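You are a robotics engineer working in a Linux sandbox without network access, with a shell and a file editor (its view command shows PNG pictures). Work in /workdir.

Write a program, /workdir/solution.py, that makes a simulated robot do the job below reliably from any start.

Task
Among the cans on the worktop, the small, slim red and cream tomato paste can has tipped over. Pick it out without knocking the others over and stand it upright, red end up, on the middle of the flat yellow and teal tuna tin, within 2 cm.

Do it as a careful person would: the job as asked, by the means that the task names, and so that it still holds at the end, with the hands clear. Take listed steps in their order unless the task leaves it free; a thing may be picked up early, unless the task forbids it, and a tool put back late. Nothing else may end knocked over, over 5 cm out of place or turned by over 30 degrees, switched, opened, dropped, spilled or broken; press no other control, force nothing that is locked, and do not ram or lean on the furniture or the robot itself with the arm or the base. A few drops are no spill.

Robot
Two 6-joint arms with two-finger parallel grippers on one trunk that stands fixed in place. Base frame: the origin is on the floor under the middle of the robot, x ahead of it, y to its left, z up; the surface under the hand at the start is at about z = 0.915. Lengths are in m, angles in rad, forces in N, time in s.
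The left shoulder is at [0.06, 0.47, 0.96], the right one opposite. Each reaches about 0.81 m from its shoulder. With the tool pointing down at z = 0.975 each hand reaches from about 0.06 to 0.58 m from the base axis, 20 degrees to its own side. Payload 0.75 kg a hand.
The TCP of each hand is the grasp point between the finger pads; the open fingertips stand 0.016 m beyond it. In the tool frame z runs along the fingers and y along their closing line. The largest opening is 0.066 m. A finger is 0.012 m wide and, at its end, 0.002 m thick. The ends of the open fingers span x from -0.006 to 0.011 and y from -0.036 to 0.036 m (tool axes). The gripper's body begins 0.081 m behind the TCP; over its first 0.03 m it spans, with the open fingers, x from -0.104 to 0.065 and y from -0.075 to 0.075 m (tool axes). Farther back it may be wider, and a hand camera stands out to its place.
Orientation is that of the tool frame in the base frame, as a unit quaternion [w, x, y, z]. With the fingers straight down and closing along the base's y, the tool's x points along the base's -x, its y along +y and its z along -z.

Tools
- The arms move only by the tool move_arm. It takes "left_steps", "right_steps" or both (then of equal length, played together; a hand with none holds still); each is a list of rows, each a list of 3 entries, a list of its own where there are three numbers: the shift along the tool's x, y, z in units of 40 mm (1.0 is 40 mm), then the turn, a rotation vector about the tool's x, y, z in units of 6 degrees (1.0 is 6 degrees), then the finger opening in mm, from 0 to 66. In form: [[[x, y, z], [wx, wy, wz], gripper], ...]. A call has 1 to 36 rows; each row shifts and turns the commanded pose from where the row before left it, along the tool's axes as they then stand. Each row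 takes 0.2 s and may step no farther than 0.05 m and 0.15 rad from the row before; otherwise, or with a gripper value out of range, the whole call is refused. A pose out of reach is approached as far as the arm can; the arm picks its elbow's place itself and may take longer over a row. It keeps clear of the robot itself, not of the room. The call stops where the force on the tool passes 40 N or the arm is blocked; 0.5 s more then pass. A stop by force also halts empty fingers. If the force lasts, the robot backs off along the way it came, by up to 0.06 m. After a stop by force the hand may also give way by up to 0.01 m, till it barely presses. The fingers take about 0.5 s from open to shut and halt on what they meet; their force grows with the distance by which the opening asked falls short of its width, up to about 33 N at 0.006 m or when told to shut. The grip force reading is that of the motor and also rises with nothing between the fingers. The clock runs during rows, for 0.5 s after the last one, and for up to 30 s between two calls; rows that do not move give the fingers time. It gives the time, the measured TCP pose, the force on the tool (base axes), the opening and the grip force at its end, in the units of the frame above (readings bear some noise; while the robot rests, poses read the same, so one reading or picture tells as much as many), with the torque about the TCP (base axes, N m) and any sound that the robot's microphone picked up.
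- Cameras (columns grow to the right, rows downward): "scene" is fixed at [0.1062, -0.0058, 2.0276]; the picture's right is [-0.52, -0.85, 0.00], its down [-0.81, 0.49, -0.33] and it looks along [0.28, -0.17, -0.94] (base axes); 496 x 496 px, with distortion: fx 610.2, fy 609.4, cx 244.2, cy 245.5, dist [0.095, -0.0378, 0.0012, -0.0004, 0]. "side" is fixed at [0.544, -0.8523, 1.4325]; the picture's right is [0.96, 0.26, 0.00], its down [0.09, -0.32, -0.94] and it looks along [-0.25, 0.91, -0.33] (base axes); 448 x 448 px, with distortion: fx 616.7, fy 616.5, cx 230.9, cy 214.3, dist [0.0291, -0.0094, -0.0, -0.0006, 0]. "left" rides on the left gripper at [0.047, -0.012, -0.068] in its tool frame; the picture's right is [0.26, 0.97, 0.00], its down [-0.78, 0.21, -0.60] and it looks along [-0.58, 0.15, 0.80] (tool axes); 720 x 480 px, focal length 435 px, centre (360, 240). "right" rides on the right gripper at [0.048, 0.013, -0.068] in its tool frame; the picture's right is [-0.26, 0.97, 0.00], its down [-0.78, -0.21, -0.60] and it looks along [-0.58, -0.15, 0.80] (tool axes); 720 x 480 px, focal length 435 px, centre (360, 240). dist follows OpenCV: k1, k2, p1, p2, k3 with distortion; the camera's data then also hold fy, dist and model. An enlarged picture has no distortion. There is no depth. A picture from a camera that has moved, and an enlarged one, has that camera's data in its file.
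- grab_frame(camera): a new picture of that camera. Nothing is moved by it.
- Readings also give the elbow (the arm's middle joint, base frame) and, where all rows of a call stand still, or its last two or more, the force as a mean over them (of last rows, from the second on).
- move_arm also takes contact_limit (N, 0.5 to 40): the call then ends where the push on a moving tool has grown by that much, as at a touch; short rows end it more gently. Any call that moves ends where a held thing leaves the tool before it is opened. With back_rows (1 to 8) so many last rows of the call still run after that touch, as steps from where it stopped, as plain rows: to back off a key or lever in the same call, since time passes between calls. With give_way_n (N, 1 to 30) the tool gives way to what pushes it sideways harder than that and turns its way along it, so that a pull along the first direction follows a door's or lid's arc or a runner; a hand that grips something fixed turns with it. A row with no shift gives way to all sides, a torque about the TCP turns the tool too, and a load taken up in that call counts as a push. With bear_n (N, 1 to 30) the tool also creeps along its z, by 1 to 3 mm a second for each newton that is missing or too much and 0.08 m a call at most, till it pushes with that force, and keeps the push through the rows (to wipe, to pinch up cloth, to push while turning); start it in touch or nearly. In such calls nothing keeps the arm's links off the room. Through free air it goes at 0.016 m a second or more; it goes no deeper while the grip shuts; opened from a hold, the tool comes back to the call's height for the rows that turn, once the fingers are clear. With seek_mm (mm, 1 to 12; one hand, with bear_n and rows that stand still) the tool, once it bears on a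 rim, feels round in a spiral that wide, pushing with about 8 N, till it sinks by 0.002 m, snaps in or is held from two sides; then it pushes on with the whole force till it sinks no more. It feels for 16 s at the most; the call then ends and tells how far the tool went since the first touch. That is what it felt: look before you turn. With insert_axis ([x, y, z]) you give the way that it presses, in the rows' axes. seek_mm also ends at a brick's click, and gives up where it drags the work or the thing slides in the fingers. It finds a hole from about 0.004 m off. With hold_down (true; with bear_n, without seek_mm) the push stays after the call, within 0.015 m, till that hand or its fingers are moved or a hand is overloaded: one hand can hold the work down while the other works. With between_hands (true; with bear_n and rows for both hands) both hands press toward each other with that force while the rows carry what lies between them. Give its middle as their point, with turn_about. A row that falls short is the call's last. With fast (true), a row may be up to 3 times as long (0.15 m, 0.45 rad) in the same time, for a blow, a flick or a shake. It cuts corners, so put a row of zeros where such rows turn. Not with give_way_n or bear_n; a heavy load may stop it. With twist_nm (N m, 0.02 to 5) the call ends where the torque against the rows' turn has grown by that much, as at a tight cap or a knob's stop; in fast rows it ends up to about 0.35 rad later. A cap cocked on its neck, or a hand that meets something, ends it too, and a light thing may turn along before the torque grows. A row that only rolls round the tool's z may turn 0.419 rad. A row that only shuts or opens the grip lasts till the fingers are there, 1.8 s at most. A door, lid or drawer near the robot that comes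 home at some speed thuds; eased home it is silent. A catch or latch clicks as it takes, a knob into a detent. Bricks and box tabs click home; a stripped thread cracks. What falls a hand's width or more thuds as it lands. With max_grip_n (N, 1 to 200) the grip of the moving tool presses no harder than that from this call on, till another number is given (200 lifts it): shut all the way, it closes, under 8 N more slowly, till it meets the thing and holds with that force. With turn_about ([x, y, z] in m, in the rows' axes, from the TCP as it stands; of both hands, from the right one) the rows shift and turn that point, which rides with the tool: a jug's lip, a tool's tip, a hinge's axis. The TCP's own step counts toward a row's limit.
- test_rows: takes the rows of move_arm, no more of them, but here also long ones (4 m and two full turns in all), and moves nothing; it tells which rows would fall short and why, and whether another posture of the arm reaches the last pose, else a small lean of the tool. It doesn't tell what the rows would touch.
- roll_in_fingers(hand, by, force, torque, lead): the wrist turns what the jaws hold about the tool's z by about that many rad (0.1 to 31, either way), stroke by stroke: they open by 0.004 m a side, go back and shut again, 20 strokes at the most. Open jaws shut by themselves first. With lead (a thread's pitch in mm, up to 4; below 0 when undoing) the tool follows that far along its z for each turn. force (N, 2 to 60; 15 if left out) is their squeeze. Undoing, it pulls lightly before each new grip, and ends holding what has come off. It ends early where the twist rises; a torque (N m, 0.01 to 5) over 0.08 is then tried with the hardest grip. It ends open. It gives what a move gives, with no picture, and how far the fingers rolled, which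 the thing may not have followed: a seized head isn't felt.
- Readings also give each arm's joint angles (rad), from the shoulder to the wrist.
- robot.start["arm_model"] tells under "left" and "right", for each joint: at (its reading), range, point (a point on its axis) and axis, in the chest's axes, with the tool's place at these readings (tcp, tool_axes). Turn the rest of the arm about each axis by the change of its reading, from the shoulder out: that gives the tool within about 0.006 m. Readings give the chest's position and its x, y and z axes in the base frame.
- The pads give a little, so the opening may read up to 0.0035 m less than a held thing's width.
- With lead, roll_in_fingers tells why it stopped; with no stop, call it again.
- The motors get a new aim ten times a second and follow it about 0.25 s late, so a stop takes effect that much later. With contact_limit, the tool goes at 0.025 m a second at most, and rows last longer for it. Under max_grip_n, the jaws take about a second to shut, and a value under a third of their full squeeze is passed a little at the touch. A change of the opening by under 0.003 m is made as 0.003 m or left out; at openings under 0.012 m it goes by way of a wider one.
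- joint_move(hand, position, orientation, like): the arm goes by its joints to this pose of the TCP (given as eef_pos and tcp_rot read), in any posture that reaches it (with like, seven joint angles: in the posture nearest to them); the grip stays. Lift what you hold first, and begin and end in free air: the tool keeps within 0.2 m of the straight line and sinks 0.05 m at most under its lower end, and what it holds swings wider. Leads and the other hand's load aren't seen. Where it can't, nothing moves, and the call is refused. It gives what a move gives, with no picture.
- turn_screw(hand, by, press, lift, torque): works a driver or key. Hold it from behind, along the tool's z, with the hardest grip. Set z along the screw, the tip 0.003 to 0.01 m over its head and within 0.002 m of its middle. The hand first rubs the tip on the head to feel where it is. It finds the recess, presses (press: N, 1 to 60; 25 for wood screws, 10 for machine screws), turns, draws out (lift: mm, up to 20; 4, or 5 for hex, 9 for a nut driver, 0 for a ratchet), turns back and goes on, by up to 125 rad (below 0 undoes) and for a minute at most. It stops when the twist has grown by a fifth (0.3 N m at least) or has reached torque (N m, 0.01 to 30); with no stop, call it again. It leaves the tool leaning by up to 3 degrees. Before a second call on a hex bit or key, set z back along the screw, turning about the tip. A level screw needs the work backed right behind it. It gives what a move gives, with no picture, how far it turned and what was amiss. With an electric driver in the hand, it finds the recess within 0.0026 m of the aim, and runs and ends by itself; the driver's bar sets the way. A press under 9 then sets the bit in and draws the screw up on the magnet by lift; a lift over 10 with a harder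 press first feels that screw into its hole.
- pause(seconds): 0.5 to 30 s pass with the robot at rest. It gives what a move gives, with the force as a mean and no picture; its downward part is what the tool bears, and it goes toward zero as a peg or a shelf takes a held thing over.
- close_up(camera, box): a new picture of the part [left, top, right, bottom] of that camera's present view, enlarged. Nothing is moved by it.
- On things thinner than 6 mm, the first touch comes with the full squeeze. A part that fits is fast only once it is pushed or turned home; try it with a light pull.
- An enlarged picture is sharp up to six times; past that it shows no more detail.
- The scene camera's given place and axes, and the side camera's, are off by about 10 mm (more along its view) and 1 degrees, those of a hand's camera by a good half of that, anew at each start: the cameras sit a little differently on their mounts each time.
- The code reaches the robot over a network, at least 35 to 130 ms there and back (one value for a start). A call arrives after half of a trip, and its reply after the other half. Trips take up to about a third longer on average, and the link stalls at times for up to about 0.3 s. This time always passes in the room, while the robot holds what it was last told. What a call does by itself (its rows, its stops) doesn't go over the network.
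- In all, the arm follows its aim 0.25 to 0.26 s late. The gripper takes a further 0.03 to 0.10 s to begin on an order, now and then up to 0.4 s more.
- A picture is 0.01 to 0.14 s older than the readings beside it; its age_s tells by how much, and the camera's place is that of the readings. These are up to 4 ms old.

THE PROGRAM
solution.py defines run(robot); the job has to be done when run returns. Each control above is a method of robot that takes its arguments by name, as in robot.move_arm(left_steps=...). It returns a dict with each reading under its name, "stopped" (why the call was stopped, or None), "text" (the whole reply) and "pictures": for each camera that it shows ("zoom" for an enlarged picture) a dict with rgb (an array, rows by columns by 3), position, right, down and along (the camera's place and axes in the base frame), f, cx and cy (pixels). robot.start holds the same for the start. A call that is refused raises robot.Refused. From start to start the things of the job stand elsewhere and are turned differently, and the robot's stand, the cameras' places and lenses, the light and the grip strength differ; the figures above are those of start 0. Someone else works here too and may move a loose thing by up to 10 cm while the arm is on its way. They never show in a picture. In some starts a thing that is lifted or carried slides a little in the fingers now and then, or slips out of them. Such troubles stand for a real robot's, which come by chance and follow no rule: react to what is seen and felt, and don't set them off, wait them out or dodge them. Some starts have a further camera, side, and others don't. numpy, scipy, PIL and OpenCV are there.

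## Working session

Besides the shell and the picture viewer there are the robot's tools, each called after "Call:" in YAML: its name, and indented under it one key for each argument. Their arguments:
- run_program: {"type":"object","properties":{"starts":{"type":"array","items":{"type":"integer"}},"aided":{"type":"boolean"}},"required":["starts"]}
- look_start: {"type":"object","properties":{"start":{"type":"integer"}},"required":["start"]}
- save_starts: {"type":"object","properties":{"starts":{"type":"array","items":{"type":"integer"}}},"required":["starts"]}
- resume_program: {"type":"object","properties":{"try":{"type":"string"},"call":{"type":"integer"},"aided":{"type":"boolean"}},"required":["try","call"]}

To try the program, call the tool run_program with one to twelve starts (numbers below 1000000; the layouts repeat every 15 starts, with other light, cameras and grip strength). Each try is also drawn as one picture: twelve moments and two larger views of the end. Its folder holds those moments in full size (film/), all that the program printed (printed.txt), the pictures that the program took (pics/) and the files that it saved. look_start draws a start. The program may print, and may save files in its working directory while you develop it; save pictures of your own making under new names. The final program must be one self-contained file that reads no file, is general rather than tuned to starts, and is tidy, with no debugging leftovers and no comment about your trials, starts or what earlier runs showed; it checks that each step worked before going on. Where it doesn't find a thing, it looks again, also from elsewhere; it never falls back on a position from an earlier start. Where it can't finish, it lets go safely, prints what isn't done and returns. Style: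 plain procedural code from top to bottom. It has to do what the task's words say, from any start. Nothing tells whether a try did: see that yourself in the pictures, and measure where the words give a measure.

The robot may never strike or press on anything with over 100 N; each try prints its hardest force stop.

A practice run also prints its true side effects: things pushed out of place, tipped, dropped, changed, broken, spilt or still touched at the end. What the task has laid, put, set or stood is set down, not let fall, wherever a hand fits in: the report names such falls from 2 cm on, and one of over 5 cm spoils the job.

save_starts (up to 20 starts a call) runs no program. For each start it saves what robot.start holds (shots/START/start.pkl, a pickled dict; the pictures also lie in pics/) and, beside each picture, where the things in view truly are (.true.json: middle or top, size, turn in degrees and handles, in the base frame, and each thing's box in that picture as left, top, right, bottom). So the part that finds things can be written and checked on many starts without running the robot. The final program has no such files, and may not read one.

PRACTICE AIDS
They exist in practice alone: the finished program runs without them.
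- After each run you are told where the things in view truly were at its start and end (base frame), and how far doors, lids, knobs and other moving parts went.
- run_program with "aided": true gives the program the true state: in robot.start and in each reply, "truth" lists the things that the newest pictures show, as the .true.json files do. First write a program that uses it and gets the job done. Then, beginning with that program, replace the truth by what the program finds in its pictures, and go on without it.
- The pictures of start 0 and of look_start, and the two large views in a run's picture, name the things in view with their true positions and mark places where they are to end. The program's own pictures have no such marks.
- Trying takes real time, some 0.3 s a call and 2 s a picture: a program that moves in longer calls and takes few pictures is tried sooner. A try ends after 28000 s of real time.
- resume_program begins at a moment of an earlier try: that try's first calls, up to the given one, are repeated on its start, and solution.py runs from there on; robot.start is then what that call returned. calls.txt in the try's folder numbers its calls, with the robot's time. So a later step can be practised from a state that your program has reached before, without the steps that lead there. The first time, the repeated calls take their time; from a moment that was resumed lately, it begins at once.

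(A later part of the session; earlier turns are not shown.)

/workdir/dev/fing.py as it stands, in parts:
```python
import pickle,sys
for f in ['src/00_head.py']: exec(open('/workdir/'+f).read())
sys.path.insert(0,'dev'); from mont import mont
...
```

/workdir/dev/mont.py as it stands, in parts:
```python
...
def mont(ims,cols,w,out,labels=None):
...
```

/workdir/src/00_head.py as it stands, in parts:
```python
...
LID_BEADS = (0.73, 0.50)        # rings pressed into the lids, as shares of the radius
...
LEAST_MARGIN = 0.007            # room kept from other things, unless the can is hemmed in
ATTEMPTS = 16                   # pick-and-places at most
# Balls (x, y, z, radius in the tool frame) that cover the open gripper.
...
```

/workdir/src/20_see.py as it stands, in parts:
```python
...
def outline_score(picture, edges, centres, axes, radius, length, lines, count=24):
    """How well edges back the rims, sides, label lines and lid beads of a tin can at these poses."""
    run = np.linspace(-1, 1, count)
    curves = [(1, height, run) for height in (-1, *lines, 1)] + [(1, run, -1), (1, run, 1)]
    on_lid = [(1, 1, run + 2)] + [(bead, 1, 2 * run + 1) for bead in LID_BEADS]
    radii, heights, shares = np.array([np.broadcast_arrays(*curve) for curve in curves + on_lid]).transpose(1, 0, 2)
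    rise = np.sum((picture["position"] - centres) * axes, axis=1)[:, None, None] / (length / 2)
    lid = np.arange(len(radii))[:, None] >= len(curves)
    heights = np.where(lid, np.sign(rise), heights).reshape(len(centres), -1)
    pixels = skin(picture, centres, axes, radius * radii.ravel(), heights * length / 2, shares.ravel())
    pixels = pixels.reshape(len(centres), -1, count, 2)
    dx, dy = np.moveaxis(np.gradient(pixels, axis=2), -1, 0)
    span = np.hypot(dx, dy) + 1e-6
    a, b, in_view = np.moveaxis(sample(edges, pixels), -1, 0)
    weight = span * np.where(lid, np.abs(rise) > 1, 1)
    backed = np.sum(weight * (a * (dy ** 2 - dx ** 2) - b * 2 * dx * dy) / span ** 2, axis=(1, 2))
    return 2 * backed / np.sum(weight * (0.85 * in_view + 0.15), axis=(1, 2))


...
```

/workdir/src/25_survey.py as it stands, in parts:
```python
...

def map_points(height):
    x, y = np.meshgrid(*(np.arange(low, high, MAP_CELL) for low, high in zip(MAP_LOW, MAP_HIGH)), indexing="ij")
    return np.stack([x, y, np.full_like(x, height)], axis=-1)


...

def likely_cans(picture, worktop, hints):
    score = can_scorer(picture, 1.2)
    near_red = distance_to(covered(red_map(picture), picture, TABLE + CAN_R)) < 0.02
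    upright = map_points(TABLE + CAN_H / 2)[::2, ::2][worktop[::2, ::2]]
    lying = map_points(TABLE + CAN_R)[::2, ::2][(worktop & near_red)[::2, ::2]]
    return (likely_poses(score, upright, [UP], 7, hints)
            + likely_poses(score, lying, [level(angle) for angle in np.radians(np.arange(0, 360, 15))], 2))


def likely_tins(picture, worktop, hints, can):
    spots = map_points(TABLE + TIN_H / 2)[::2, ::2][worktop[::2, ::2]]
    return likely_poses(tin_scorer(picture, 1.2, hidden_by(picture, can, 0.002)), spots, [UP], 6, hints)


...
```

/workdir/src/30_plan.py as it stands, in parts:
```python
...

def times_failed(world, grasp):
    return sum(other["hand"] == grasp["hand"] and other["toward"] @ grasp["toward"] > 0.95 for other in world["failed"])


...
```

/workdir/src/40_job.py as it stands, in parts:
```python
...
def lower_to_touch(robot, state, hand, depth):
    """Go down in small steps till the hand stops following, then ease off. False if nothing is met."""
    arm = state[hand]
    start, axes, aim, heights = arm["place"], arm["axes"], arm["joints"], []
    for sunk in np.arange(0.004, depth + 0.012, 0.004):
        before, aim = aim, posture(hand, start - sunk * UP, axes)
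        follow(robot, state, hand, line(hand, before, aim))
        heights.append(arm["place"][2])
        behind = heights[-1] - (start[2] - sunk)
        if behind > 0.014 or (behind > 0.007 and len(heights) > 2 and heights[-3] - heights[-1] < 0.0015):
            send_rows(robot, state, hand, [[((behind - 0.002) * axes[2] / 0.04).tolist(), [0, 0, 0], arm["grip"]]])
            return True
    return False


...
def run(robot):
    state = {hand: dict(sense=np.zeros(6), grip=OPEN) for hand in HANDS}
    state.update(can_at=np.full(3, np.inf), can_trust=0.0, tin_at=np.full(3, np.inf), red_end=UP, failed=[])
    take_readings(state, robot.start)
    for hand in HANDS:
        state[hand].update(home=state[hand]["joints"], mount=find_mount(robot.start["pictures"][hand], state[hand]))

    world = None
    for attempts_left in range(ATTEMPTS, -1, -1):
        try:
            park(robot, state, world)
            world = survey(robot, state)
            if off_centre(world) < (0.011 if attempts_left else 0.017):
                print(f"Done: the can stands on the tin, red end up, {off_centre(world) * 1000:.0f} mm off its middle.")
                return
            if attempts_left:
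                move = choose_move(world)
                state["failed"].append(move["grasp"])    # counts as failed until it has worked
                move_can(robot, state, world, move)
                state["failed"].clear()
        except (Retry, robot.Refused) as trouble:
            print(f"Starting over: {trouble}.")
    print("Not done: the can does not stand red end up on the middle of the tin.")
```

```bash
cd /workdir && python3 - <<'EOF'
def sub(p,*pairs):
    s=open(p).read()
    for a,b in pairs:
        assert s.count(a)==1,(p,a,s.count(a)); s=s.replace(a,b)
    open(p,'w').write(s)
def doc(p,*items):
    s=open(p).read().split('\n')
    for name,text in items:
        i=[k for k,l in enumerate(s) if l.startswith('def '+name+'(')]; assert len(i)==1,name
        s.insert(i[0]+1,'    """'+text+'"""')
    open(p,'w').write('\n'.join(s))
sub('src/20_see.py',
 ('''    run = np.linspace(-1, 1, count)
    curves = [(1, height, run) for height in (-1, *lines, 1)] + [(1, run, -1), (1, run, 1)]
    on_lid = [(1, 1, run + 2)] + [(bead, 1, 2 * run + 1) for bead in LID_BEADS]
''','''    sweep = np.linspace(-1, 1, count)
    curves = [(1, height, sweep) for height in (-1, *lines, 1)] + [(1, sweep, -1), (1, sweep, 1)]
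    on_lid = [(1, 1, sweep + 2)] + [(bead, 1, 2 * sweep + 1) for bead in LID_BEADS]
'''))
sub('src/00_head.py',('ATTEMPTS = 16 ','ATTEMPTS = 20 '))
doc('src/10_move.py',('take_readings',"Note each arm's pose, posture and finger opening from a reply."),
    ('send_rows',"Play rows on one arm, in as many calls as they need; any stop ends the step."))
doc('src/20_see.py',('tin_scorer',"A function that scores poses of the tin in a picture, blurred by sigma."),
    ('can_scorer',"A function that scores poses of the can in a picture, by outline and label."))
doc('src/25_survey.py',('map_points',"The cells of the worktop's map, as points at this height."),
    ('likely_cans',"Guesses of the can's pose: standing anywhere on the worktop, or lying where there is red."),
    ('likely_tins',"Guesses of the tin's pose, leaving out what the can hides."))
doc('src/30_plan.py',('times_failed',"How often this hand has come from about this direction in vain."))
doc('src/40_job.py',('release',"Open the fingers and draw them back from the can."),
    ('run',"Survey, plan and move until a survey, made with the hands clear, shows the job done."))
EOF
./build.sh && awk 'length>120{print FILENAME": "FNR": "length}' solution.py; python3 -c "import solution" && tail -30 solution.py; rm -rf __pycache__; rm -rf src_bak7; cp -r src src_bak7
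```

```text
1161 solution.py
def off_centre(world):
    """How far the can stands from the tin's middle; infinite unless it stands on the tin, red end up."""
    can = world["can"]
    return np.linalg.norm(can["centre"][:2] - world["tin"][:2]) if can["on_tin"] and can["axis"][2] > 0.8 else np.inf


def run(robot):
    """Survey, plan and move until a survey, made with the hands clear, shows the job done."""
    state = {hand: dict(sense=np.zeros(6), grip=OPEN) for hand in HANDS}
    state.update(can_at=np.full(3, np.inf), can_trust=0.0, tin_at=np.full(3, np.inf), red_end=UP, failed=[])
    take_readings(state, robot.start)
    for hand in HANDS:
        state[hand].update(home=state[hand]["joints"], mount=find_mount(robot.start["pictures"][hand], state[hand]))

    world = None
    for attempts_left in range(ATTEMPTS, -1, -1):
        try:
            park(robot, state, world)
            world = survey(robot, state)
            if off_centre(world) < (0.011 if attempts_left else 0.017):
                print(f"Done: the can stands on the tin, red end up, {off_centre(world) * 1000:.0f} mm off its middle.")
                return
            if attempts_left:
                move = choose_move(world)
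                state["failed"].append(move["grasp"])    # counts as failed until it has worked
                move_can(robot, state, world, move)
                state["failed"].clear()
        except (Retry, robot.Refused) as trouble:
            print(f"Starting over: {trouble}.")
    print("Not done: the can does not stand red end up on the middle of the tin.")
```

Call:
run_program:
  starts: [100,101,102,103,104,105,106,107,108,109,110,111]

```text
start 100: the program ran to its end; ended at 182 s after 129 calls; force stops 0; side effects: none; picture: runs/030_start100/film.png
truly, at the start (base frame, m): tomato paste can middle [0.48, 0.056, 0.942], turned -90.0 degrees; tuna can middle [0.428, -0.203, 0.935], turned -82.0 degrees; buckle middle [0.425, 0.505, 0.92], turned -60.0 degrees; brass key middle [0.392, 0.604, 0.916], turned to -0.0 degrees (shut -70.0, open 70.0); steel key middle [0.428, 0.582, 0.916], turned to -0.0 degrees (shut -70.0, open 70.0); gum pack flap middle [0.411, 0.697, 0.939], turned to -0.0 degrees (shut 0.0, open 150.0); cherry fizz can middle [0.43, 0.2, 0.976], turned -90.0 degrees; gum pack middle [0.411, 0.715, 0.932], turned -98.0 degrees; phone middle [0.55, 0.37, 0.92], turned -12.0 degrees; dark coffee pod middle [0.589, -0.458, 0.939], turned -73.0 degrees; mild coffee pod middle [0.588, -0.514, 0.939], turned -102.0 degrees; decaf coffee pod middle [0.586, -0.57, 0.939], turned -96.0 degrees; coffee pod tray middle [0.59, -0.52, 0.926], turned -90.0 degrees; white mug middle [0.601, -0.336, 0.961], turned -120.0 degrees; lanyard middle [0.571, 0.676, 0.92]; ginger soda can middle [0.56, -0.19, 0.976], turned -90.0 degrees
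truly, at the end (base frame, m): tomato paste can middle [0.428, -0.199, 0.997], turned 57.0 degrees; tuna can middle [0.428, -0.203, 0.935], turned -82.0 degrees; buckle middle [0.425, 0.505, 0.92], turned -60.0 degrees; cherry fizz can middle [0.43, 0.2, 0.976], turned -90.0 degrees; dark coffee pod middle [0.589, -0.458, 0.939], turned -73.0 degrees; phone middle [0.55, 0.37, 0.92], turned -12.0 degrees; coffee maker brew button middle [0.659, -0.484, 1.111], slid to -0.0 (shut 0.0, open 0.002); mild coffee pod middle [0.588, -0.514, 0.939], turned -102.0 degrees; decaf coffee pod middle [0.586, -0.57, 0.939], turned -96.0 degrees; coffee pod tray middle [0.59, -0.52, 0.926], turned -90.0 degrees; white mug middle [0.601, -0.336, 0.961], turned -120.0 degrees; ginger soda can middle [0.56, -0.19, 0.976], turned -90.0 degrees; coffee maker lid middle [0.729, -0.44, 1.141], turned to -0.0 degrees (shut 0.0, open 85.0); blue mug middle [0.589, -0.713, 0.961], turned 110.0 degrees; iced tea can middle [0.59, 0.19, 0.976], turned -90.0 degrees
truly, parts that move: brass key turns from -70 (shut) to 70 (open) degrees: -0 at the start, -0 to -0 on the way, -0 at the end; steel key turns from -70 (shut) to 70 (open) degrees: -0 at the start, -0 to -0 on the way, -0 at the end; gum pack flap turns from 0 (shut) to 150 (open) degrees: -0 at the start, -0 to -0 on the way, -0 at the end; coffee maker lid turns from 0 (shut) to 85 (open) degrees: -0 at the start, -0 to -0 on the way, -0 at the end; coffee maker brew button slides from 0 (shut) to 2 (open) mm: -0 at the start, -0 to -0 on the way, -0 at the end; bar top drawer slides from 0 (shut) to 210 (open) mm: 0 at the start, 0 to 0 on the way, 0 at the end
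Starting over: the can is not where it was.
Done: the can stands on the tin, red end up, 4 mm off its middle.

start 101: the program ran to its end; ended at 159 s after 125 calls; force stops 0; side effects: none; picture: runs/030_start101/film.png
truly, at the start (base frame, m): tomato paste can middle [0.43, 0.006, 0.942], turned -90.0 degrees; tuna can middle [0.277, -0.079, 0.935], turned -107.0 degrees; buckle middle [0.375, 0.455, 0.92], turned -60.0 degrees; brass key middle [0.342, 0.554, 0.916], turned to -0.0 degrees (shut -70.0, open 70.0); steel key middle [0.378, 0.532, 0.916], turned to -0.0 degrees (shut -70.0, open 70.0); house keys middle [0.37, 0.56, 0.916], turned -100.0 degrees; gum pack flap middle [0.361, 0.647, 0.939], turned to -0.0 degrees (shut 0.0, open 150.0); gum pack middle [0.361, 0.665, 0.932], turned -98.0 degrees; dark coffee pod middle [0.539, -0.508, 0.939], turned -73.0 degrees; mild coffee pod middle [0.538, -0.564, 0.939], turned -102.0 degrees; white mug middle [0.551, -0.386, 0.961], turned -120.0 degrees; phone middle [0.5, 0.32, 0.92], turned -12.0 degrees; coffee pod tray middle [0.54, -0.57, 0.926], turned -90.0 degrees; memory stick middle [0.457, 0.67, 0.919], turned -125.0 degrees; decaf coffee pod middle [0.536, -0.62, 0.939], turned -96.0 degrees; ginger soda can middle [0.51, -0.24, 0.976], turned -90.0 degrees
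truly, at the end (base frame, m): tomato paste can middle [0.28, -0.079, 0.997], turned 74.0 degrees; tuna can middle [0.277, -0.079, 0.935], turned -107.0 degrees; buckle middle [0.375, 0.455, 0.92], turned -60.0 degrees; steel key middle [0.378, 0.532, 0.916], turned to -0.0 degrees (shut -70.0, open 70.0); gum pack flap middle [0.361, 0.647, 0.939], turned to -0.0 degrees (shut 0.0, open 150.0); gum pack middle [0.361, 0.665, 0.932], turned -98.0 degrees; dark coffee pod middle [0.539, -0.508, 0.939], turned -73.0 degrees; mild coffee pod middle [0.538, -0.564, 0.939], turned -102.0 degrees; white mug middle [0.551, -0.386, 0.961], turned -120.0 degrees; phone middle [0.5, 0.32, 0.92], turned -12.0 degrees; memory stick middle [0.457, 0.67, 0.919], turned -125.0 degrees; coffee pod tray middle [0.54, -0.57, 0.926], turned -90.0 degrees; decaf coffee pod middle [0.536, -0.62, 0.939], turned -96.0 degrees; lanyard middle [0.521, 0.626, 0.92]; ginger soda can middle [0.51, -0.24, 0.976], turned -90.0 degrees; cherry fizz can middle [0.38, 0.15, 0.976], turned -90.0 degrees
truly, parts that move: brass key turns from -70 (shut) to 70 (open) degrees: -0 at the start, -0 to -0 on the way, -0 at the end; steel key turns from -70 (shut) to 70 (open) degrees: -0 at the start, -0 to -0 on the way, -0 at the end; gum pack flap turns from 0 (shut) to 150 (open) degrees: -0 at the start, -0 to -0 on the way, -0 at the end
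Starting over: the can is not where it was.
Done: the can stands on the tin, red end up, 5 mm off its middle.

start 102: the program ran to its end; ended at 127 s after 93 calls; force stops 0; side effects: none; picture: runs/030_start102/film.png
truly, at the start (base frame, m): tomato paste can middle [0.48, 0.106, 0.942], turned -90.0 degrees; tuna can middle [0.436, -0.161, 0.935], turned -139.0 degrees; buckle middle [0.425, 0.555, 0.92], turned -60.0 degrees; cherry fizz can middle [0.43, 0.25, 0.976], turned -90.0 degrees; brass key middle [0.392, 0.654, 0.916], turned to -0.0 degrees (shut -70.0, open 70.0); steel key middle [0.428, 0.632, 0.916], turned to -0.0 degrees (shut -70.0, open 70.0); house keys middle [0.42, 0.66, 0.916], turned -100.0 degrees; phone middle [0.55, 0.42, 0.92], turned -12.0 degrees; mild coffee pod middle [0.588, -0.464, 0.939], turned -102.0 degrees; decaf coffee pod middle [0.586, -0.52, 0.939], turned -96.0 degrees; coffee maker brew button middle [0.659, -0.434, 1.111], slid to -0.0 (shut 0.0, open 0.002); dark coffee pod middle [0.589, -0.408, 0.939], turned -73.0 degrees; gum pack flap middle [0.411, 0.747, 0.939], turned to -0.0 degrees (shut 0.0, open 150.0); coffee pod tray middle [0.59, -0.47, 0.926], turned -90.0 degrees; gum pack middle [0.411, 0.765, 0.932], turned -98.0 degrees; iced tea can middle [0.59, 0.24, 0.976], turned -90.0 degrees
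truly, at the end (base frame, m): tomato paste can middle [0.437, -0.161, 0.997], turned 61.0 degrees; tuna can middle [0.436, -0.161, 0.935], turned -139.0 degrees; cherry fizz can middle [0.43, 0.25, 0.976], turned -90.0 degrees; phone middle [0.55, 0.42, 0.92], turned -12.0 degrees; mild coffee pod middle [0.588, -0.464, 0.939], turned -102.0 degrees; decaf coffee pod middle [0.586, -0.52, 0.939], turned -96.0 degrees; coffee maker brew button middle [0.659, -0.434, 1.111], slid to -0.0 (shut 0.0, open 0.002); dark coffee pod middle [0.589, -0.408, 0.939], turned -73.0 degrees; coffee pod tray middle [0.59, -0.47, 0.926], turned -90.0 degrees; blue mug middle [0.589, -0.663, 0.961], turned 110.0 degrees; iced tea can middle [0.59, 0.24, 0.976], turned -90.0 degrees; white mug middle [0.601, -0.286, 0.961], turned -120.0 degrees; coffee maker lid middle [0.729, -0.39, 1.141], turned to -0.0 degrees (shut 0.0, open 85.0)
truly, parts that move: brass key turns from -70 (shut) to 70 (open) degrees: -0 at the start, -0 to -0 on the way, -0 at the end; steel key turns from -70 (shut) to 70 (open) degrees: -0 at the start, -0 to -0 on the way, -0 at the end; coffee maker brew button slides from 0 (shut) to 2 (open) mm: -0 at the start, -0 to -0 on the way, -0 at the end; gum pack flap turns from 0 (shut) to 150 (open) degrees: -0 at the start, -0 to -0 on the way, -0 at the end; coffee maker lid turns from 0 (shut) to 85 (open) degrees: -0 at the start, -0 to -0 on the way, -0 at the end
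Done: the can stands on the tin, red end up, 0 mm off its middle.

start 103: the program ran to its end; ended at 132 s after 104 calls; force stops 0; side effects: none; picture: runs/030_start103/film.png
truly, at the start (base frame, m): tomato paste can middle [0.43, 0.106, 0.942], turned -90.0 degrees; tuna can middle [0.345, -0.169, 0.935], turned -150.0 degrees; buckle middle [0.375, 0.555, 0.92], turned -60.0 degrees; cherry fizz can middle [0.38, 0.25, 0.976], turned -90.0 degrees; steel key middle [0.378, 0.632, 0.916], turned to -0.0 degrees (shut -70.0, open 70.0); brass key middle [0.342, 0.654, 0.916], turned to -0.0 degrees (shut -70.0, open 70.0); phone middle [0.5, 0.42, 0.92], turned -12.0 degrees; house keys middle [0.37, 0.66, 0.916], turned -100.0 degrees; mild coffee pod middle [0.538, -0.464, 0.939], turned -102.0 degrees; decaf coffee pod middle [0.536, -0.52, 0.939], turned -96.0 degrees; dark coffee pod middle [0.539, -0.408, 0.939], turned -73.0 degrees; coffee pod tray middle [0.54, -0.47, 0.926], turned -90.0 degrees; gum pack flap middle [0.361, 0.747, 0.939], turned to -0.0 degrees (shut 0.0, open 150.0); blue mug middle [0.539, -0.663, 0.961], turned 110.0 degrees; iced tea can middle [0.54, 0.24, 0.976], turned -90.0 degrees; white mug middle [0.551, -0.286, 0.961], turned -120.0 degrees
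truly, at the end (base frame, m): tomato paste can middle [0.347, -0.167, 0.997], turned 59.0 degrees; tuna can middle [0.345, -0.169, 0.935], turned -150.0 degrees; cherry fizz can middle [0.38, 0.25, 0.976], turned -90.0 degrees; phone middle [0.5, 0.42, 0.92], turned -12.0 degrees; mild coffee pod middle [0.538, -0.464, 0.939], turned -102.0 degrees; decaf coffee pod middle [0.536, -0.52, 0.939], turned -96.0 degrees; dark coffee pod middle [0.539, -0.408, 0.939], turned -73.0 degrees; coffee pod tray middle [0.54, -0.47, 0.926], turned -90.0 degrees; gum pack flap middle [0.361, 0.747, 0.939], turned to -0.0 degrees (shut 0.0, open 150.0); blue mug middle [0.539, -0.663, 0.961], turned 110.0 degrees; gum pack middle [0.361, 0.765, 0.932], turned -98.0 degrees; white mug middle [0.551, -0.286, 0.961], turned -120.0 degrees; iced tea can middle [0.54, 0.24, 0.976], turned -90.0 degrees; color swatch case middle [0.628, 0.415, 0.918], turned -98.0 degrees; lanyard middle [0.521, 0.726, 0.92]; memory stick middle [0.457, 0.77, 0.919], turned -125.0 degrees
truly, parts that move: steel key turns from -70 (shut) to 70 (open) degrees: -0 at the start, -0 to -0 on the way, -0 at the end; brass key turns from -70 (shut) to 70 (open) degrees: -0 at the start, -0 to -0 on the way, -0 at the end; gum pack flap turns from 0 (shut) to 150 (open) degrees: -0 at the start, -0 to -0 on the way, -0 at the end; coffee maker lid turns from 0 (shut) to 85 (open) degrees: -0 at the start, -0 to -0 on the way, -0 at the end; coffee maker brew button slides from 0 (shut) to 2 (open) mm: -0 at the start, -0 to -0 on the way, -0 at the end
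Done: the can stands on the tin, red end up, 1 mm off its middle.

start 104: the program ran to its end; ended at 132 s after 103 calls; force stops 0; side effects: none; picture: runs/030_start104/film.png
truly, at the start (base frame, m): tomato paste can middle [0.43, 0.056, 0.942], turned -90.0 degrees; tuna can middle [0.408, -0.243, 0.935], turned 64.0 degrees; buckle middle [0.375, 0.505, 0.92], turned -60.0 degrees; steel key middle [0.378, 0.582, 0.916], turned to -0.0 degrees (shut -70.0, open 70.0); brass key middle [0.342, 0.604, 0.916], turned to -0.0 degrees (shut -70.0, open 70.0); house keys middle [0.37, 0.61, 0.916], turned -100.0 degrees; gum pack flap middle [0.361, 0.697, 0.939], turned to -0.0 degrees (shut 0.0, open 150.0); dark coffee pod middle [0.539, -0.458, 0.939], turned -73.0 degrees; mild coffee pod middle [0.538, -0.514, 0.939], turned -102.0 degrees; phone middle [0.5, 0.37, 0.92], turned -12.0 degrees; cherry fizz can middle [0.38, 0.2, 0.976], turned -90.0 degrees; decaf coffee pod middle [0.536, -0.57, 0.939], turned -96.0 degrees; coffee pod tray middle [0.54, -0.52, 0.926], turned -90.0 degrees; gum pack middle [0.361, 0.715, 0.932], turned -98.0 degrees; white mug middle [0.551, -0.336, 0.961], turned -120.0 degrees; coffee maker lid middle [0.679, -0.44, 1.141], turned to -0.0 degrees (shut 0.0, open 85.0)
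truly, at the end (base frame, m): tomato paste can middle [0.407, -0.238, 0.997], turned 64.0 degrees; tuna can middle [0.408, -0.243, 0.935], turned 64.0 degrees; buckle middle [0.375, 0.505, 0.92], turned -60.0 degrees; steel key middle [0.378, 0.582, 0.916], turned to -0.0 degrees (shut -70.0, open 70.0); brass key middle [0.342, 0.604, 0.916], turned to -0.0 degrees (shut -70.0, open 70.0); gum pack flap middle [0.361, 0.697, 0.939], turned to -0.0 degrees (shut 0.0, open 150.0); dark coffee pod middle [0.539, -0.458, 0.939], turned -73.0 degrees; mild coffee pod middle [0.538, -0.514, 0.939], turned -102.0 degrees; phone middle [0.5, 0.37, 0.92], turned -12.0 degrees; decaf coffee pod middle [0.536, -0.57, 0.939], turned -96.0 degrees; cherry fizz can middle [0.38, 0.2, 0.976], turned -90.0 degrees; coffee pod tray middle [0.54, -0.52, 0.926], turned -90.0 degrees; gum pack middle [0.361, 0.715, 0.932], turned -98.0 degrees; white mug middle [0.551, -0.336, 0.961], turned -120.0 degrees; coffee maker lid middle [0.679, -0.44, 1.141], turned to -0.0 degrees (shut 0.0, open 85.0); memory stick middle [0.457, 0.72, 0.919], turned -125.0 degrees
truly, parts that move: steel key turns from -70 (shut) to 70 (open) degrees: -0 at the start, -0 to -0 on the way, -0 at the end; brass key turns from -70 (shut) to 70 (open) degrees: -0 at the start, -0 to -0 on the way, -0 at the end; gum pack flap turns from 0 (shut) to 150 (open) degrees: -0 at the start, -0 to -0 on the way, -0 at the end; coffee maker lid turns from 0 (shut) to 85 (open) degrees: -0 at the start, -0 to -0 on the way, -0 at the end
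Done: the can stands on the tin, red end up, 6 mm off its middle.

start 105: the program ran to its end; ended at 251 s after 184 calls; force stops 0; side effects: none; picture: runs/030_start105/film.png
truly, at the start (base frame, m): tomato paste can middle [0.48, 0.006, 0.942], turned -90.0 degrees; tuna can middle [0.464, -0.099, 0.935], turned 79.0 degrees; buckle middle [0.425, 0.455, 0.92], turned -60.0 degrees; brass key middle [0.392, 0.554, 0.916], turned to -0.0 degrees (shut -70.0, open 70.0); steel key middle [0.428, 0.532, 0.916], turned to -0.0 degrees (shut -70.0, open 70.0); house keys middle [0.42, 0.56, 0.916], turned -100.0 degrees; gum pack flap middle [0.411, 0.647, 0.939], turned to -0.0 degrees (shut 0.0, open 150.0); gum pack middle [0.411, 0.665, 0.932], turned -98.0 degrees; dark coffee pod middle [0.589, -0.508, 0.939], turned -73.0 degrees; mild coffee pod middle [0.588, -0.564, 0.939], turned -102.0 degrees; phone middle [0.55, 0.32, 0.92], turned -12.0 degrees; memory stick middle [0.507, 0.67, 0.919], turned -125.0 degrees; white mug middle [0.601, -0.386, 0.961], turned -120.0 degrees; cherry fizz can middle [0.43, 0.15, 0.976], turned -90.0 degrees; coffee pod tray middle [0.59, -0.57, 0.926], turned -90.0 degrees; decaf coffee pod middle [0.586, -0.62, 0.939], turned -96.0 degrees
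truly, at the end (base frame, m): tomato paste can middle [0.465, -0.092, 0.997], turned 15.0 degrees; tuna can middle [0.464, -0.099, 0.935], turned 79.0 degrees; buckle middle [0.425, 0.455, 0.92], turned -60.0 degrees; brass key middle [0.392, 0.554, 0.916], turned to -0.0 degrees (shut -70.0, open 70.0); steel key middle [0.428, 0.532, 0.916], turned to -0.0 degrees (shut -70.0, open 70.0); gum pack flap middle [0.411, 0.647, 0.939], turned to -0.0 degrees (shut 0.0, open 150.0); gum pack middle [0.411, 0.665, 0.932], turned -98.0 degrees; dark coffee pod middle [0.589, -0.508, 0.939], turned -73.0 degrees; mild coffee pod middle [0.588, -0.564, 0.939], turned -102.0 degrees; memory stick middle [0.507, 0.67, 0.919], turned -125.0 degrees; phone middle [0.55, 0.32, 0.92], turned -12.0 degrees; white mug middle [0.601, -0.386, 0.961], turned -120.0 degrees; cherry fizz can middle [0.43, 0.15, 0.976], turned -90.0 degrees; decaf coffee pod middle [0.586, -0.62, 0.939], turned -96.0 degrees; coffee pod tray middle [0.59, -0.57, 0.926], turned -90.0 degrees; lanyard middle [0.571, 0.626, 0.92]
truly, parts that move: brass key turns from -70 (shut) to 70 (open) degrees: -0 at the start, -0 to -0 on the way, -0 at the end; steel key turns from -70 (shut) to 70 (open) degrees: -0 at the start, -0 to -0 on the way, -0 at the end; gum pack flap turns from 0 (shut) to 150 (open) degrees: -0 at the start, -0 to -0 on the way, -0 at the end; wallet flap turns from 0 (shut) to 170 (open) degrees: -0 at the start, -0 to -0 on the way, -0 at the end
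Starting over: the can is not where it was.
Starting over: the can has slid in the fingers.
Starting over: the can has slid in the fingers.
Done: the can stands on the tin, red end up, 8 mm off its middle.

start 106: the program ran to its end; ended at 188 s after 151 calls; force stops 0; side effects: none; picture: runs/030_start106/film.png
truly, at the start (base frame, m): tomato paste can middle [0.43, 0.106, 0.942], turned -90.0 degrees; tuna can middle [0.341, -0.18, 0.935], turned -73.0 degrees; buckle middle [0.375, 0.555, 0.92], turned -60.0 degrees; cherry fizz can middle [0.38, 0.25, 0.976], turned -90.0 degrees; steel key middle [0.378, 0.632, 0.916], turned to -0.0 degrees (shut -70.0, open 70.0); brass key middle [0.342, 0.654, 0.916], turned to -0.0 degrees (shut -70.0, open 70.0); phone middle [0.5, 0.42, 0.92], turned -12.0 degrees; house keys middle [0.37, 0.66, 0.916], turned -100.0 degrees; mild coffee pod middle [0.538, -0.464, 0.939], turned -102.0 degrees; decaf coffee pod middle [0.536, -0.52, 0.939], turned -96.0 degrees; dark coffee pod middle [0.539, -0.408, 0.939], turned -73.0 degrees; coffee pod tray middle [0.54, -0.47, 0.926], turned -90.0 degrees; gum pack flap middle [0.361, 0.747, 0.939], turned to -0.0 degrees (shut 0.0, open 150.0); blue mug middle [0.539, -0.663, 0.961], turned 110.0 degrees; iced tea can middle [0.54, 0.24, 0.976], turned -90.0 degrees; white mug middle [0.551, -0.286, 0.961], turned -120.0 degrees
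truly, at the end (base frame, m): tomato paste can middle [0.347, -0.175, 0.997], turned 60.0 degrees; tuna can middle [0.341, -0.18, 0.935], turned -73.0 degrees; buckle middle [0.375, 0.555, 0.92], turned -60.0 degrees; cherry fizz can middle [0.38, 0.25, 0.976], turned -90.0 degrees; steel key middle [0.378, 0.632, 0.916], turned to -0.0 degrees (shut -70.0, open 70.0); brass key middle [0.342, 0.654, 0.916], turned to -0.0 degrees (shut -70.0, open 70.0); phone middle [0.5, 0.42, 0.92], turned -12.0 degrees; mild coffee pod middle [0.538, -0.464, 0.939], turned -102.0 degrees; decaf coffee pod middle [0.536, -0.52, 0.939], turned -96.0 degrees; dark coffee pod middle [0.539, -0.408, 0.939], turned -73.0 degrees; coffee pod tray middle [0.54, -0.47, 0.926], turned -90.0 degrees; gum pack flap middle [0.361, 0.747, 0.939], turned to -0.0 degrees (shut 0.0, open 150.0); blue mug middle [0.539, -0.663, 0.961], turned 110.0 degrees; gum pack middle [0.361, 0.765, 0.932], turned -98.0 degrees; iced tea can middle [0.54, 0.24, 0.976], turned -90.0 degrees; white mug middle [0.551, -0.286, 0.961], turned -120.0 degrees
truly, parts that move: steel key turns from -70 (shut) to 70 (open) degrees: -0 at the start, -0 to -0 on the way, -0 at the end; brass key turns from -70 (shut) to 70 (open) degrees: -0 at the start, -0 to -0 on the way, -0 at the end; gum pack flap turns from 0 (shut) to 150 (open) degrees: -0 at the start, -0 to -0 on the way, -0 at the end; bar top drawer slides from 0 (shut) to 210 (open) mm: 0 at the start, 0 to 0 on the way, 0 at the end; coffee maker lid turns from 0 (shut) to 85 (open) degrees: -0 at the start, -0 to -0 on the way, -0 at the end
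Starting over: the can is not where it was.
Done: the can stands on the tin, red end up, 7 mm off its middle.

start 107: the program ran to its end; ended at 205 s after 147 calls; force stops 0; side effects: none; picture: runs/030_start107/film.png
truly, at the start (base frame, m): tomato paste can middle [0.43, 0.056, 0.942], turned -90.0 degrees; tuna can middle [0.317, -0.191, 0.935], turned 46.0 degrees; buckle middle [0.375, 0.505, 0.92], turned -60.0 degrees; steel key middle [0.378, 0.582, 0.916], turned to -0.0 degrees (shut -70.0, open 70.0); brass key middle [0.342, 0.604, 0.916], turned to -0.0 degrees (shut -70.0, open 70.0); house keys middle [0.37, 0.61, 0.916], turned -100.0 degrees; gum pack flap middle [0.361, 0.697, 0.939], turned to -0.0 degrees (shut 0.0, open 150.0); dark coffee pod middle [0.539, -0.458, 0.939], turned -73.0 degrees; mild coffee pod middle [0.538, -0.514, 0.939], turned -102.0 degrees; phone middle [0.5, 0.37, 0.92], turned -12.0 degrees; cherry fizz can middle [0.38, 0.2, 0.976], turned -90.0 degrees; decaf coffee pod middle [0.536, -0.57, 0.939], turned -96.0 degrees; coffee pod tray middle [0.54, -0.52, 0.926], turned -90.0 degrees; gum pack middle [0.361, 0.715, 0.932], turned -98.0 degrees; white mug middle [0.551, -0.336, 0.961], turned -120.0 degrees; coffee maker lid middle [0.679, -0.44, 1.141], turned to -0.0 degrees (shut 0.0, open 85.0)
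truly, at the end (base frame, m): tomato paste can middle [0.315, -0.186, 0.997], turned 65.0 degrees; tuna can middle [0.317, -0.191, 0.935], turned 46.0 degrees; buckle middle [0.375, 0.505, 0.92], turned -60.0 degrees; steel key middle [0.378, 0.582, 0.916], turned to -0.0 degrees (shut -70.0, open 70.0); brass key middle [0.342, 0.604, 0.916], turned to -0.0 degrees (shut -70.0, open 70.0); coffee maker brew button middle [0.609, -0.484, 1.111], slid to -0.0 (shut 0.0, open 0.002); dark coffee pod middle [0.539, -0.458, 0.939], turned -73.0 degrees; mild coffee pod middle [0.538, -0.514, 0.939], turned -102.0 degrees; gum pack flap middle [0.361, 0.697, 0.939], turned to -0.0 degrees (shut 0.0, open 150.0); phone middle [0.5, 0.37, 0.92], turned -12.0 degrees; decaf coffee pod middle [0.536, -0.57, 0.939], turned -96.0 degrees; coffee pod tray middle [0.54, -0.52, 0.926], turned -90.0 degrees; cherry fizz can middle [0.38, 0.2, 0.976], turned -90.0 degrees; gum pack middle [0.361, 0.715, 0.932], turned -98.0 degrees; white mug middle [0.551, -0.336, 0.961], turned -120.0 degrees; coffee maker lid middle [0.679, -0.44, 1.141], turned to -0.0 degrees (shut 0.0, open 85.0)
truly, parts that move: steel key turns from -70 (shut) to 70 (open) degrees: -0 at the start, -0 to -0 on the way, -0 at the end; brass key turns from -70 (shut) to 70 (open) degrees: -0 at the start, -0 to -0 on the way, -0 at the end; gum pack flap turns from 0 (shut) to 150 (open) degrees: -0 at the start, -0 to -0 on the way, -0 at the end; coffee maker lid turns from 0 (shut) to 85 (open) degrees: -0 at the start, -0 to -0 on the way, -0 at the end; coffee maker brew button slides from 0 (shut) to 2 (open) mm: -0 at the start, -0 to -0 on the way, -0 at the end
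Starting over: the can is not where it was.
Done: the can stands on the tin, red end up, 4 mm off its middle.

start 108: the program ran to its end; ended at 142 s after 100 calls; force stops 0; side effects: none; picture: runs/030_start108/film.png
truly, at the start (base frame, m): tomato paste can middle [0.43, 0.056, 0.942], turned -90.0 degrees; tuna can middle [0.341, -0.05, 0.935], turned 106.0 degrees; buckle middle [0.375, 0.505, 0.92], turned -60.0 degrees; steel key middle [0.378, 0.582, 0.916], turned to -0.0 degrees (shut -70.0, open 70.0); brass key middle [0.342, 0.604, 0.916], turned to -0.0 degrees (shut -70.0, open 70.0); house keys middle [0.37, 0.61, 0.916], turned -100.0 degrees; coffee maker brew button middle [0.609, -0.484, 1.111], slid to -0.0 (shut 0.0, open 0.002); gum pack flap middle [0.361, 0.697, 0.939], turned to -0.0 degrees (shut 0.0, open 150.0); dark coffee pod middle [0.539, -0.458, 0.939], turned -73.0 degrees; mild coffee pod middle [0.538, -0.514, 0.939], turned -102.0 degrees; phone middle [0.5, 0.37, 0.92], turned -12.0 degrees; decaf coffee pod middle [0.536, -0.57, 0.939], turned -96.0 degrees; cherry fizz can middle [0.38, 0.2, 0.976], turned -90.0 degrees; gum pack middle [0.361, 0.715, 0.932], turned -98.0 degrees; coffee pod tray middle [0.54, -0.52, 0.926], turned -90.0 degrees; white mug middle [0.551, -0.336, 0.961], turned -120.0 degrees
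truly, at the end (base frame, m): tomato paste can middle [0.341, -0.048, 0.997], turned 96.0 degrees; tuna can middle [0.341, -0.05, 0.935], turned 106.0 degrees; buckle middle [0.375, 0.505, 0.92], turned -60.0 degrees; steel key middle [0.378, 0.582, 0.916], turned to -0.0 degrees (shut -70.0, open 70.0); brass key middle [0.342, 0.604, 0.916], turned to -0.0 degrees (shut -70.0, open 70.0); coffee maker brew button middle [0.609, -0.484, 1.111], slid to -0.0 (shut 0.0, open 0.002); gum pack flap middle [0.361, 0.697, 0.939], turned to -0.0 degrees (shut 0.0, open 150.0); dark coffee pod middle [0.539, -0.458, 0.939], turned -73.0 degrees; mild coffee pod middle [0.538, -0.514, 0.939], turned -102.0 degrees; phone middle [0.5, 0.37, 0.92], turned -12.0 degrees; decaf coffee pod middle [0.536, -0.57, 0.939], turned -96.0 degrees; gum pack middle [0.361, 0.715, 0.932], turned -98.0 degrees; coffee pod tray middle [0.54, -0.52, 0.926], turned -90.0 degrees; cherry fizz can middle [0.38, 0.2, 0.976], turned -90.0 degrees; white mug middle [0.551, -0.336, 0.961], turned -120.0 degrees; memory stick middle [0.457, 0.72, 0.919], turned -125.0 degrees
truly, parts that move: steel key turns from -70 (shut) to 70 (open) degrees: -0 at the start, -0 to -0 on the way, -0 at the end; brass key turns from -70 (shut) to 70 (open) degrees: -0 at the start, -0 to -0 on the way, -0 at the end; coffee maker brew button slides from 0 (shut) to 2 (open) mm: -0 at the start, -0 to -0 on the way, -0 at the end; gum pack flap turns from 0 (shut) to 150 (open) degrees: -0 at the start, -0 to -0 on the way, -0 at the end; bar top drawer slides from 0 (shut) to 210 (open) mm: 0 at the start, 0 to 0 on the way, 0 at the end; coffee maker lid turns from 0 (shut) to 85 (open) degrees: -0 at the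 start, -0 to -0 on the way, -0 at the end
Starting over: the can is not where it was.
Done: the can stands on the tin, red end up, 0 mm off its middle.

start 109: the program ran to its end; ended at 124 s after 86 calls; force stops 0; side effects: none; picture: runs/030_start109/film.png
truly, at the start (base frame, m): tomato paste can middle [0.48, 0.106, 0.942], turned -90.0 degrees; tuna can middle [0.46, -0.133, 0.935], turned -84.0 degrees; buckle middle [0.425, 0.555, 0.92], turned -60.0 degrees; cherry fizz can middle [0.43, 0.25, 0.976], turned -90.0 degrees; brass key middle [0.392, 0.654, 0.916], turned to -0.0 degrees (shut -70.0, open 70.0); steel key middle [0.428, 0.632, 0.916], turned to -0.0 degrees (shut -70.0, open 70.0); phone middle [0.55, 0.42, 0.92], turned -12.0 degrees; mild coffee pod middle [0.588, -0.464, 0.939], turned -102.0 degrees; decaf coffee pod middle [0.586, -0.52, 0.939], turned -96.0 degrees; coffee maker brew button middle [0.659, -0.434, 1.111], slid to -0.0 (shut 0.0, open 0.002); dark coffee pod middle [0.589, -0.408, 0.939], turned -73.0 degrees; gum pack flap middle [0.411, 0.747, 0.939], turned to -0.0 degrees (shut 0.0, open 150.0); coffee pod tray middle [0.59, -0.47, 0.926], turned -90.0 degrees; gum pack middle [0.411, 0.765, 0.932], turned -98.0 degrees; blue mug middle [0.589, -0.663, 0.961], turned 110.0 degrees; iced tea can middle [0.59, 0.24, 0.976], turned -90.0 degrees
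truly, at the end (base frame, m): tomato paste can middle [0.46, -0.128, 0.997], turned 62.0 degrees; tuna can middle [0.46, -0.133, 0.935], turned -84.0 degrees; buckle middle [0.425, 0.555, 0.92], turned -60.0 degrees; cherry fizz can middle [0.43, 0.25, 0.976], turned -90.0 degrees; brass key middle [0.392, 0.654, 0.916], turned to -0.0 degrees (shut -70.0, open 70.0); steel key middle [0.428, 0.632, 0.916], turned to -0.0 degrees (shut -70.0, open 70.0); phone middle [0.55, 0.42, 0.92], turned -12.0 degrees; mild coffee pod middle [0.588, -0.464, 0.939], turned -102.0 degrees; decaf coffee pod middle [0.586, -0.52, 0.939], turned -96.0 degrees; coffee maker brew button middle [0.659, -0.434, 1.111], slid to -0.0 (shut 0.0, open 0.002); dark coffee pod middle [0.589, -0.408, 0.939], turned -73.0 degrees; gum pack flap middle [0.411, 0.747, 0.939], turned to -0.0 degrees (shut 0.0, open 150.0); coffee pod tray middle [0.59, -0.47, 0.926], turned -90.0 degrees; gum pack middle [0.411, 0.765, 0.932], turned -98.0 degrees; blue mug middle [0.589, -0.663, 0.961], turned 110.0 degrees; iced tea can middle [0.59, 0.24, 0.976], turned -90.0 degrees
truly, parts that move: brass key turns from -70 (shut) to 70 (open) degrees: -0 at the start, -0 to -0 on the way, -0 at the end; steel key turns from -70 (shut) to 70 (open) degrees: -0 at the start, -0 to -0 on the way, -0 at the end; coffee maker brew button slides from 0 (shut) to 2 (open) mm: -0 at the start, -0 to -0 on the way, -0 at the end; gum pack flap turns from 0 (shut) to 150 (open) degrees: -0 at the start, -0 to -0 on the way, -0 at the end; bar top drawer slides from 0 (shut) to 210 (open) mm: 0 at the start, 0 to 0 on the way, 0 at the end; coffee maker lid turns from 0 (shut) to 85 (open) degrees: -0 at the start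, -0 to -0 on the way, -0 at the end
Done: the can stands on the tin, red end up, 5 mm off its middle.

start 110: the program ran to its end; ended at 179 s after 130 calls; force stops 0; side effects: none; picture: runs/030_start110/film.png
truly, at the start (base frame, m): tomato paste can middle [0.43, 0.106, 0.942], turned -90.0 degrees; tuna can middle [0.336, 0.053, 0.935], turned -55.0 degrees; buckle middle [0.375, 0.555, 0.92], turned -60.0 degrees; cherry fizz can middle [0.38, 0.25, 0.976], turned -90.0 degrees; steel key middle [0.378, 0.632, 0.916], turned to -0.0 degrees (shut -70.0, open 70.0); brass key middle [0.342, 0.654, 0.916], turned to -0.0 degrees (shut -70.0, open 70.0); phone middle [0.5, 0.42, 0.92], turned -12.0 degrees; house keys middle [0.37, 0.66, 0.916], turned -100.0 degrees; mild coffee pod middle [0.538, -0.464, 0.939], turned -102.0 degrees; decaf coffee pod middle [0.536, -0.52, 0.939], turned -96.0 degrees; dark coffee pod middle [0.539, -0.408, 0.939], turned -73.0 degrees; coffee pod tray middle [0.54, -0.47, 0.926], turned -90.0 degrees; gum pack flap middle [0.361, 0.747, 0.939], turned to -0.0 degrees (shut 0.0, open 150.0); blue mug middle [0.539, -0.663, 0.961], turned 110.0 degrees; iced tea can middle [0.54, 0.24, 0.976], turned -90.0 degrees; white mug middle [0.551, -0.286, 0.961], turned -120.0 degrees
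truly, at the end (base frame, m): tomato paste can middle [0.338, 0.05, 0.997], turned 83.0 degrees; tuna can middle [0.336, 0.053, 0.935], turned -55.0 degrees; buckle middle [0.375, 0.555, 0.92], turned -60.0 degrees; cherry fizz can middle [0.38, 0.25, 0.976], turned -90.0 degrees; steel key middle [0.378, 0.632, 0.916], turned to -0.0 degrees (shut -70.0, open 70.0); brass key middle [0.342, 0.654, 0.916], turned to -0.0 degrees (shut -70.0, open 70.0); phone middle [0.5, 0.42, 0.92], turned -12.0 degrees; mild coffee pod middle [0.538, -0.464, 0.939], turned -102.0 degrees; decaf coffee pod middle [0.536, -0.52, 0.939], turned -96.0 degrees; dark coffee pod middle [0.539, -0.408, 0.939], turned -73.0 degrees; coffee pod tray middle [0.54, -0.47, 0.926], turned -90.0 degrees; gum pack flap middle [0.361, 0.747, 0.939], turned to -0.0 degrees (shut 0.0, open 150.0); blue mug middle [0.539, -0.663, 0.961], turned 110.0 degrees; iced tea can middle [0.54, 0.24, 0.976], turned -90.0 degrees; gum pack middle [0.361, 0.765, 0.932], turned -98.0 degrees; white mug middle [0.551, -0.286, 0.961], turned -120.0 degrees
truly, parts that move: steel key turns from -70 (shut) to 70 (open) degrees: -0 at the start, -0 to -0 on the way, -0 at the end; brass key turns from -70 (shut) to 70 (open) degrees: -0 at the start, -0 to -0 on the way, -0 at the end; gum pack flap turns from 0 (shut) to 150 (open) degrees: -0 at the start, -0 to -0 on the way, -0 at the end; coffee maker lid turns from 0 (shut) to 85 (open) degrees: -0 at the start, -0 to -0 on the way, -0 at the end
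Done: the can stands on the tin, red end up, 5 mm off its middle.

start 111: the program ran to its end; ended at 145 s after 96 calls; force stops 0; side effects: none; picture: runs/030_start111/film.png
truly, at the start (base frame, m): tomato paste can middle [0.43, 0.106, 0.942], turned -90.0 degrees; tuna can middle [0.344, -0.163, 0.935], turned -119.0 degrees; buckle middle [0.375, 0.555, 0.92], turned -60.0 degrees; cherry fizz can middle [0.38, 0.25, 0.976], turned -90.0 degrees; steel key middle [0.378, 0.632, 0.916], turned to -0.0 degrees (shut -70.0, open 70.0); brass key middle [0.342, 0.654, 0.916], turned to -0.0 degrees (shut -70.0, open 70.0); phone middle [0.5, 0.42, 0.92], turned -12.0 degrees; house keys middle [0.37, 0.66, 0.916], turned -100.0 degrees; mild coffee pod middle [0.538, -0.464, 0.939], turned -102.0 degrees; decaf coffee pod middle [0.536, -0.52, 0.939], turned -96.0 degrees; dark coffee pod middle [0.539, -0.408, 0.939], turned -73.0 degrees; coffee pod tray middle [0.54, -0.47, 0.926], turned -90.0 degrees; gum pack flap middle [0.361, 0.747, 0.939], turned to -0.0 degrees (shut 0.0, open 150.0); blue mug middle [0.539, -0.663, 0.961], turned 110.0 degrees; iced tea can middle [0.54, 0.24, 0.976], turned -90.0 degrees; white mug middle [0.551, -0.286, 0.961], turned -120.0 degrees
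truly, at the end (base frame, m): tomato paste can middle [0.349, -0.166, 0.997], turned 70.0 degrees; tuna can middle [0.344, -0.163, 0.935], turned -119.0 degrees; buckle middle [0.375, 0.555, 0.92], turned -60.0 degrees; cherry fizz can middle [0.38, 0.25, 0.976], turned -90.0 degrees; steel key middle [0.378, 0.632, 0.916], turned to -0.0 degrees (shut -70.0, open 70.0); brass key middle [0.342, 0.654, 0.916], turned to -0.0 degrees (shut -70.0, open 70.0); phone middle [0.5, 0.42, 0.92], turned -12.0 degrees; mild coffee pod middle [0.538, -0.464, 0.939], turned -102.0 degrees; decaf coffee pod middle [0.536, -0.52, 0.939], turned -96.0 degrees; dark coffee pod middle [0.539, -0.408, 0.939], turned -73.0 degrees; coffee pod tray middle [0.54, -0.47, 0.926], turned -90.0 degrees; blue mug middle [0.539, -0.663, 0.961], turned 110.0 degrees; gum pack middle [0.361, 0.765, 0.932], turned -98.0 degrees; iced tea can middle [0.54, 0.24, 0.976], turned -90.0 degrees; white mug middle [0.551, -0.286, 0.961], turned -120.0 degrees; coffee maker lid middle [0.679, -0.39, 1.141], turned to -0.0 degrees (shut 0.0, open 85.0)
truly, parts that move: steel key turns from -70 (shut) to 70 (open) degrees: -0 at the start, -0 to -0 on the way, -0 at the end; brass key turns from -70 (shut) to 70 (open) degrees: -0 at the start, -0 to -0 on the way, -0 at the end; gum pack flap turns from 0 (shut) to 150 (open) degrees: -0 at the start, -0 to -0 on the way, -0 at the end; bar top drawer slides from 0 (shut) to 210 (open) mm: 0 at the start, 0 to 0 on the way, 0 at the end; coffee maker lid turns from 0 (shut) to 85 (open) degrees: -0 at the start, -0 to -0 on the way, -0 at the end; coffee maker brew button slides from 0 (shut) to 2 (open) mm: -0 at the start, -0 to -0 on the way,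 -0 at the end
Starting over: the can is not where it was.
Done: the can stands on the tin, red end up, 5 mm off its middle.
```

```bash
cd /workdir; cat src/*.py | cmp - solution.py && echo same; ls runs/030_start100; ls runs/030_start100/pics | grep png | tr '\n' ' '; head -12 runs/030_start100/calls.txt | cut -c1-160; cat dev/mont.py
```

```text
same
calls.txt
film
film.png
pics
printed.txt
solution.py
000_left.png 000_right.png 000_scene.png 000_side.png 001_zoom.png 002_zoom.png 003_zoom.png 004_zoom.png 005_zoom.png 006_zoom.png 008_zoom.png 009_zoom.png 012_zoom.png 013_left.png 015_left.png 018_left.png 020_left.png 024_left.png 025_zoom.png 027_left.png 030_left.png 033_left.png 049_left.png 054_left.png 057_zoom.png 058_zoom.png 059_zoom.png 060_zoom.png 061_zoom.png 063_zoom.png 064_zoom.png 065_zoom.png 066_zoom.png 068_zoom.png 069_zoom.png 070_zoom.png 071_zoom.png 072_zoom.png 073_zoom.png 075_zoom.png 076_zoom.png 077_zoom.png 080_zoom.png 081_right.png 083_right.png 084_right.png 087_zoom.png 088_zoom.png 089_zoom.png 090_zoom.png 091_zoom.png 092_zoom.png 093_zoom.png 095_zoom.png 096_zoom.png 097_zoom.png 098_zoom.png 101_zoom.png 102_right.png 104_right.png 107_right.png 110_right.png 113_right.png 114_zoom.png 117_right.png 119_right.png 122_right.png 123_zoom.png 136_right.png 140_right.png 143_zoom.png 144_zoom.png 145_zoom.png 146_zoom.png 147_zoom.png 148_zoom.png 149_zoom.png 150_zoom.png 151_zoom.png 1 0.3 s close_up
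2 2.4 s close_up
3 4.3 s close_up
4 4.7 s close_up
5 5.0 s close_up
6 5.3 s close_up
7 5.7 s close_up
8 6.0 s close_up
9 12.9 s move_arm
10 12.9 s close_up
11 13.1 s grab_frame
12 17.3 s move_arm
import sys,cv2,numpy as np
def mont(ims,cols,w,out,labels=None):
    t=[]
    for i,im in enumerate(ims):
        im=cv2.resize(im,(w,int(im.shape[0]*w/im.shape[1])),interpolation=cv2.INTER_AREA if im.shape[1]>w else cv2.INTER_CUBIC)
        if labels: cv2.putText(im,str(labels[i]),(4,16),0,0.5,(0,255,255),1,cv2.LINE_AA)
        t.append(im)
    H=max(i.shape[0] for i in t)
    t=[np.pad(i,((0,H-i.shape[0]),(0,0),(0,0))) for i in t]
    while len(t)%cols: t.append(t[0]*0)
    cv2.imwrite(out,np.vstack([np.hstack(t[i:i+cols]) for i in range(0,len(t),cols)]))
if __name__=='__main__':
    fs=sys.argv[3:]
    mont([cv2.imread(f) for f in fs],int(sys.argv[1]),int(sys.argv[2]),'/workdir/pics/m.png',[f.split('/')[-3][:14]+' '+f.split('/')[-1][:-4] for f in fs])
```

```bash
cd /workdir && cat > dev/v_end.py <<'EOF'
import sys,glob,cv2; sys.path.insert(0,'/workdir/dev')
from mont import mont
ims=[];lab=[]
for d in sorted(glob.glob('/workdir/runs/'+sys.argv[1]+'_start*')):
    f=[p for p in sorted(glob.glob(d+'/pics/*.png')) if p.endswith(('left.png','right.png'))][-1]
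    ims.append(cv2.imread(f)); lab.append(d.split('start')[-1]+' '+f.split('/')[-1][:-4])
mont(ims,4,360,'/workdir/pics/m.png',lab)
EOF
python3 dev/v_end.py 030
```

```text
(no output)
```

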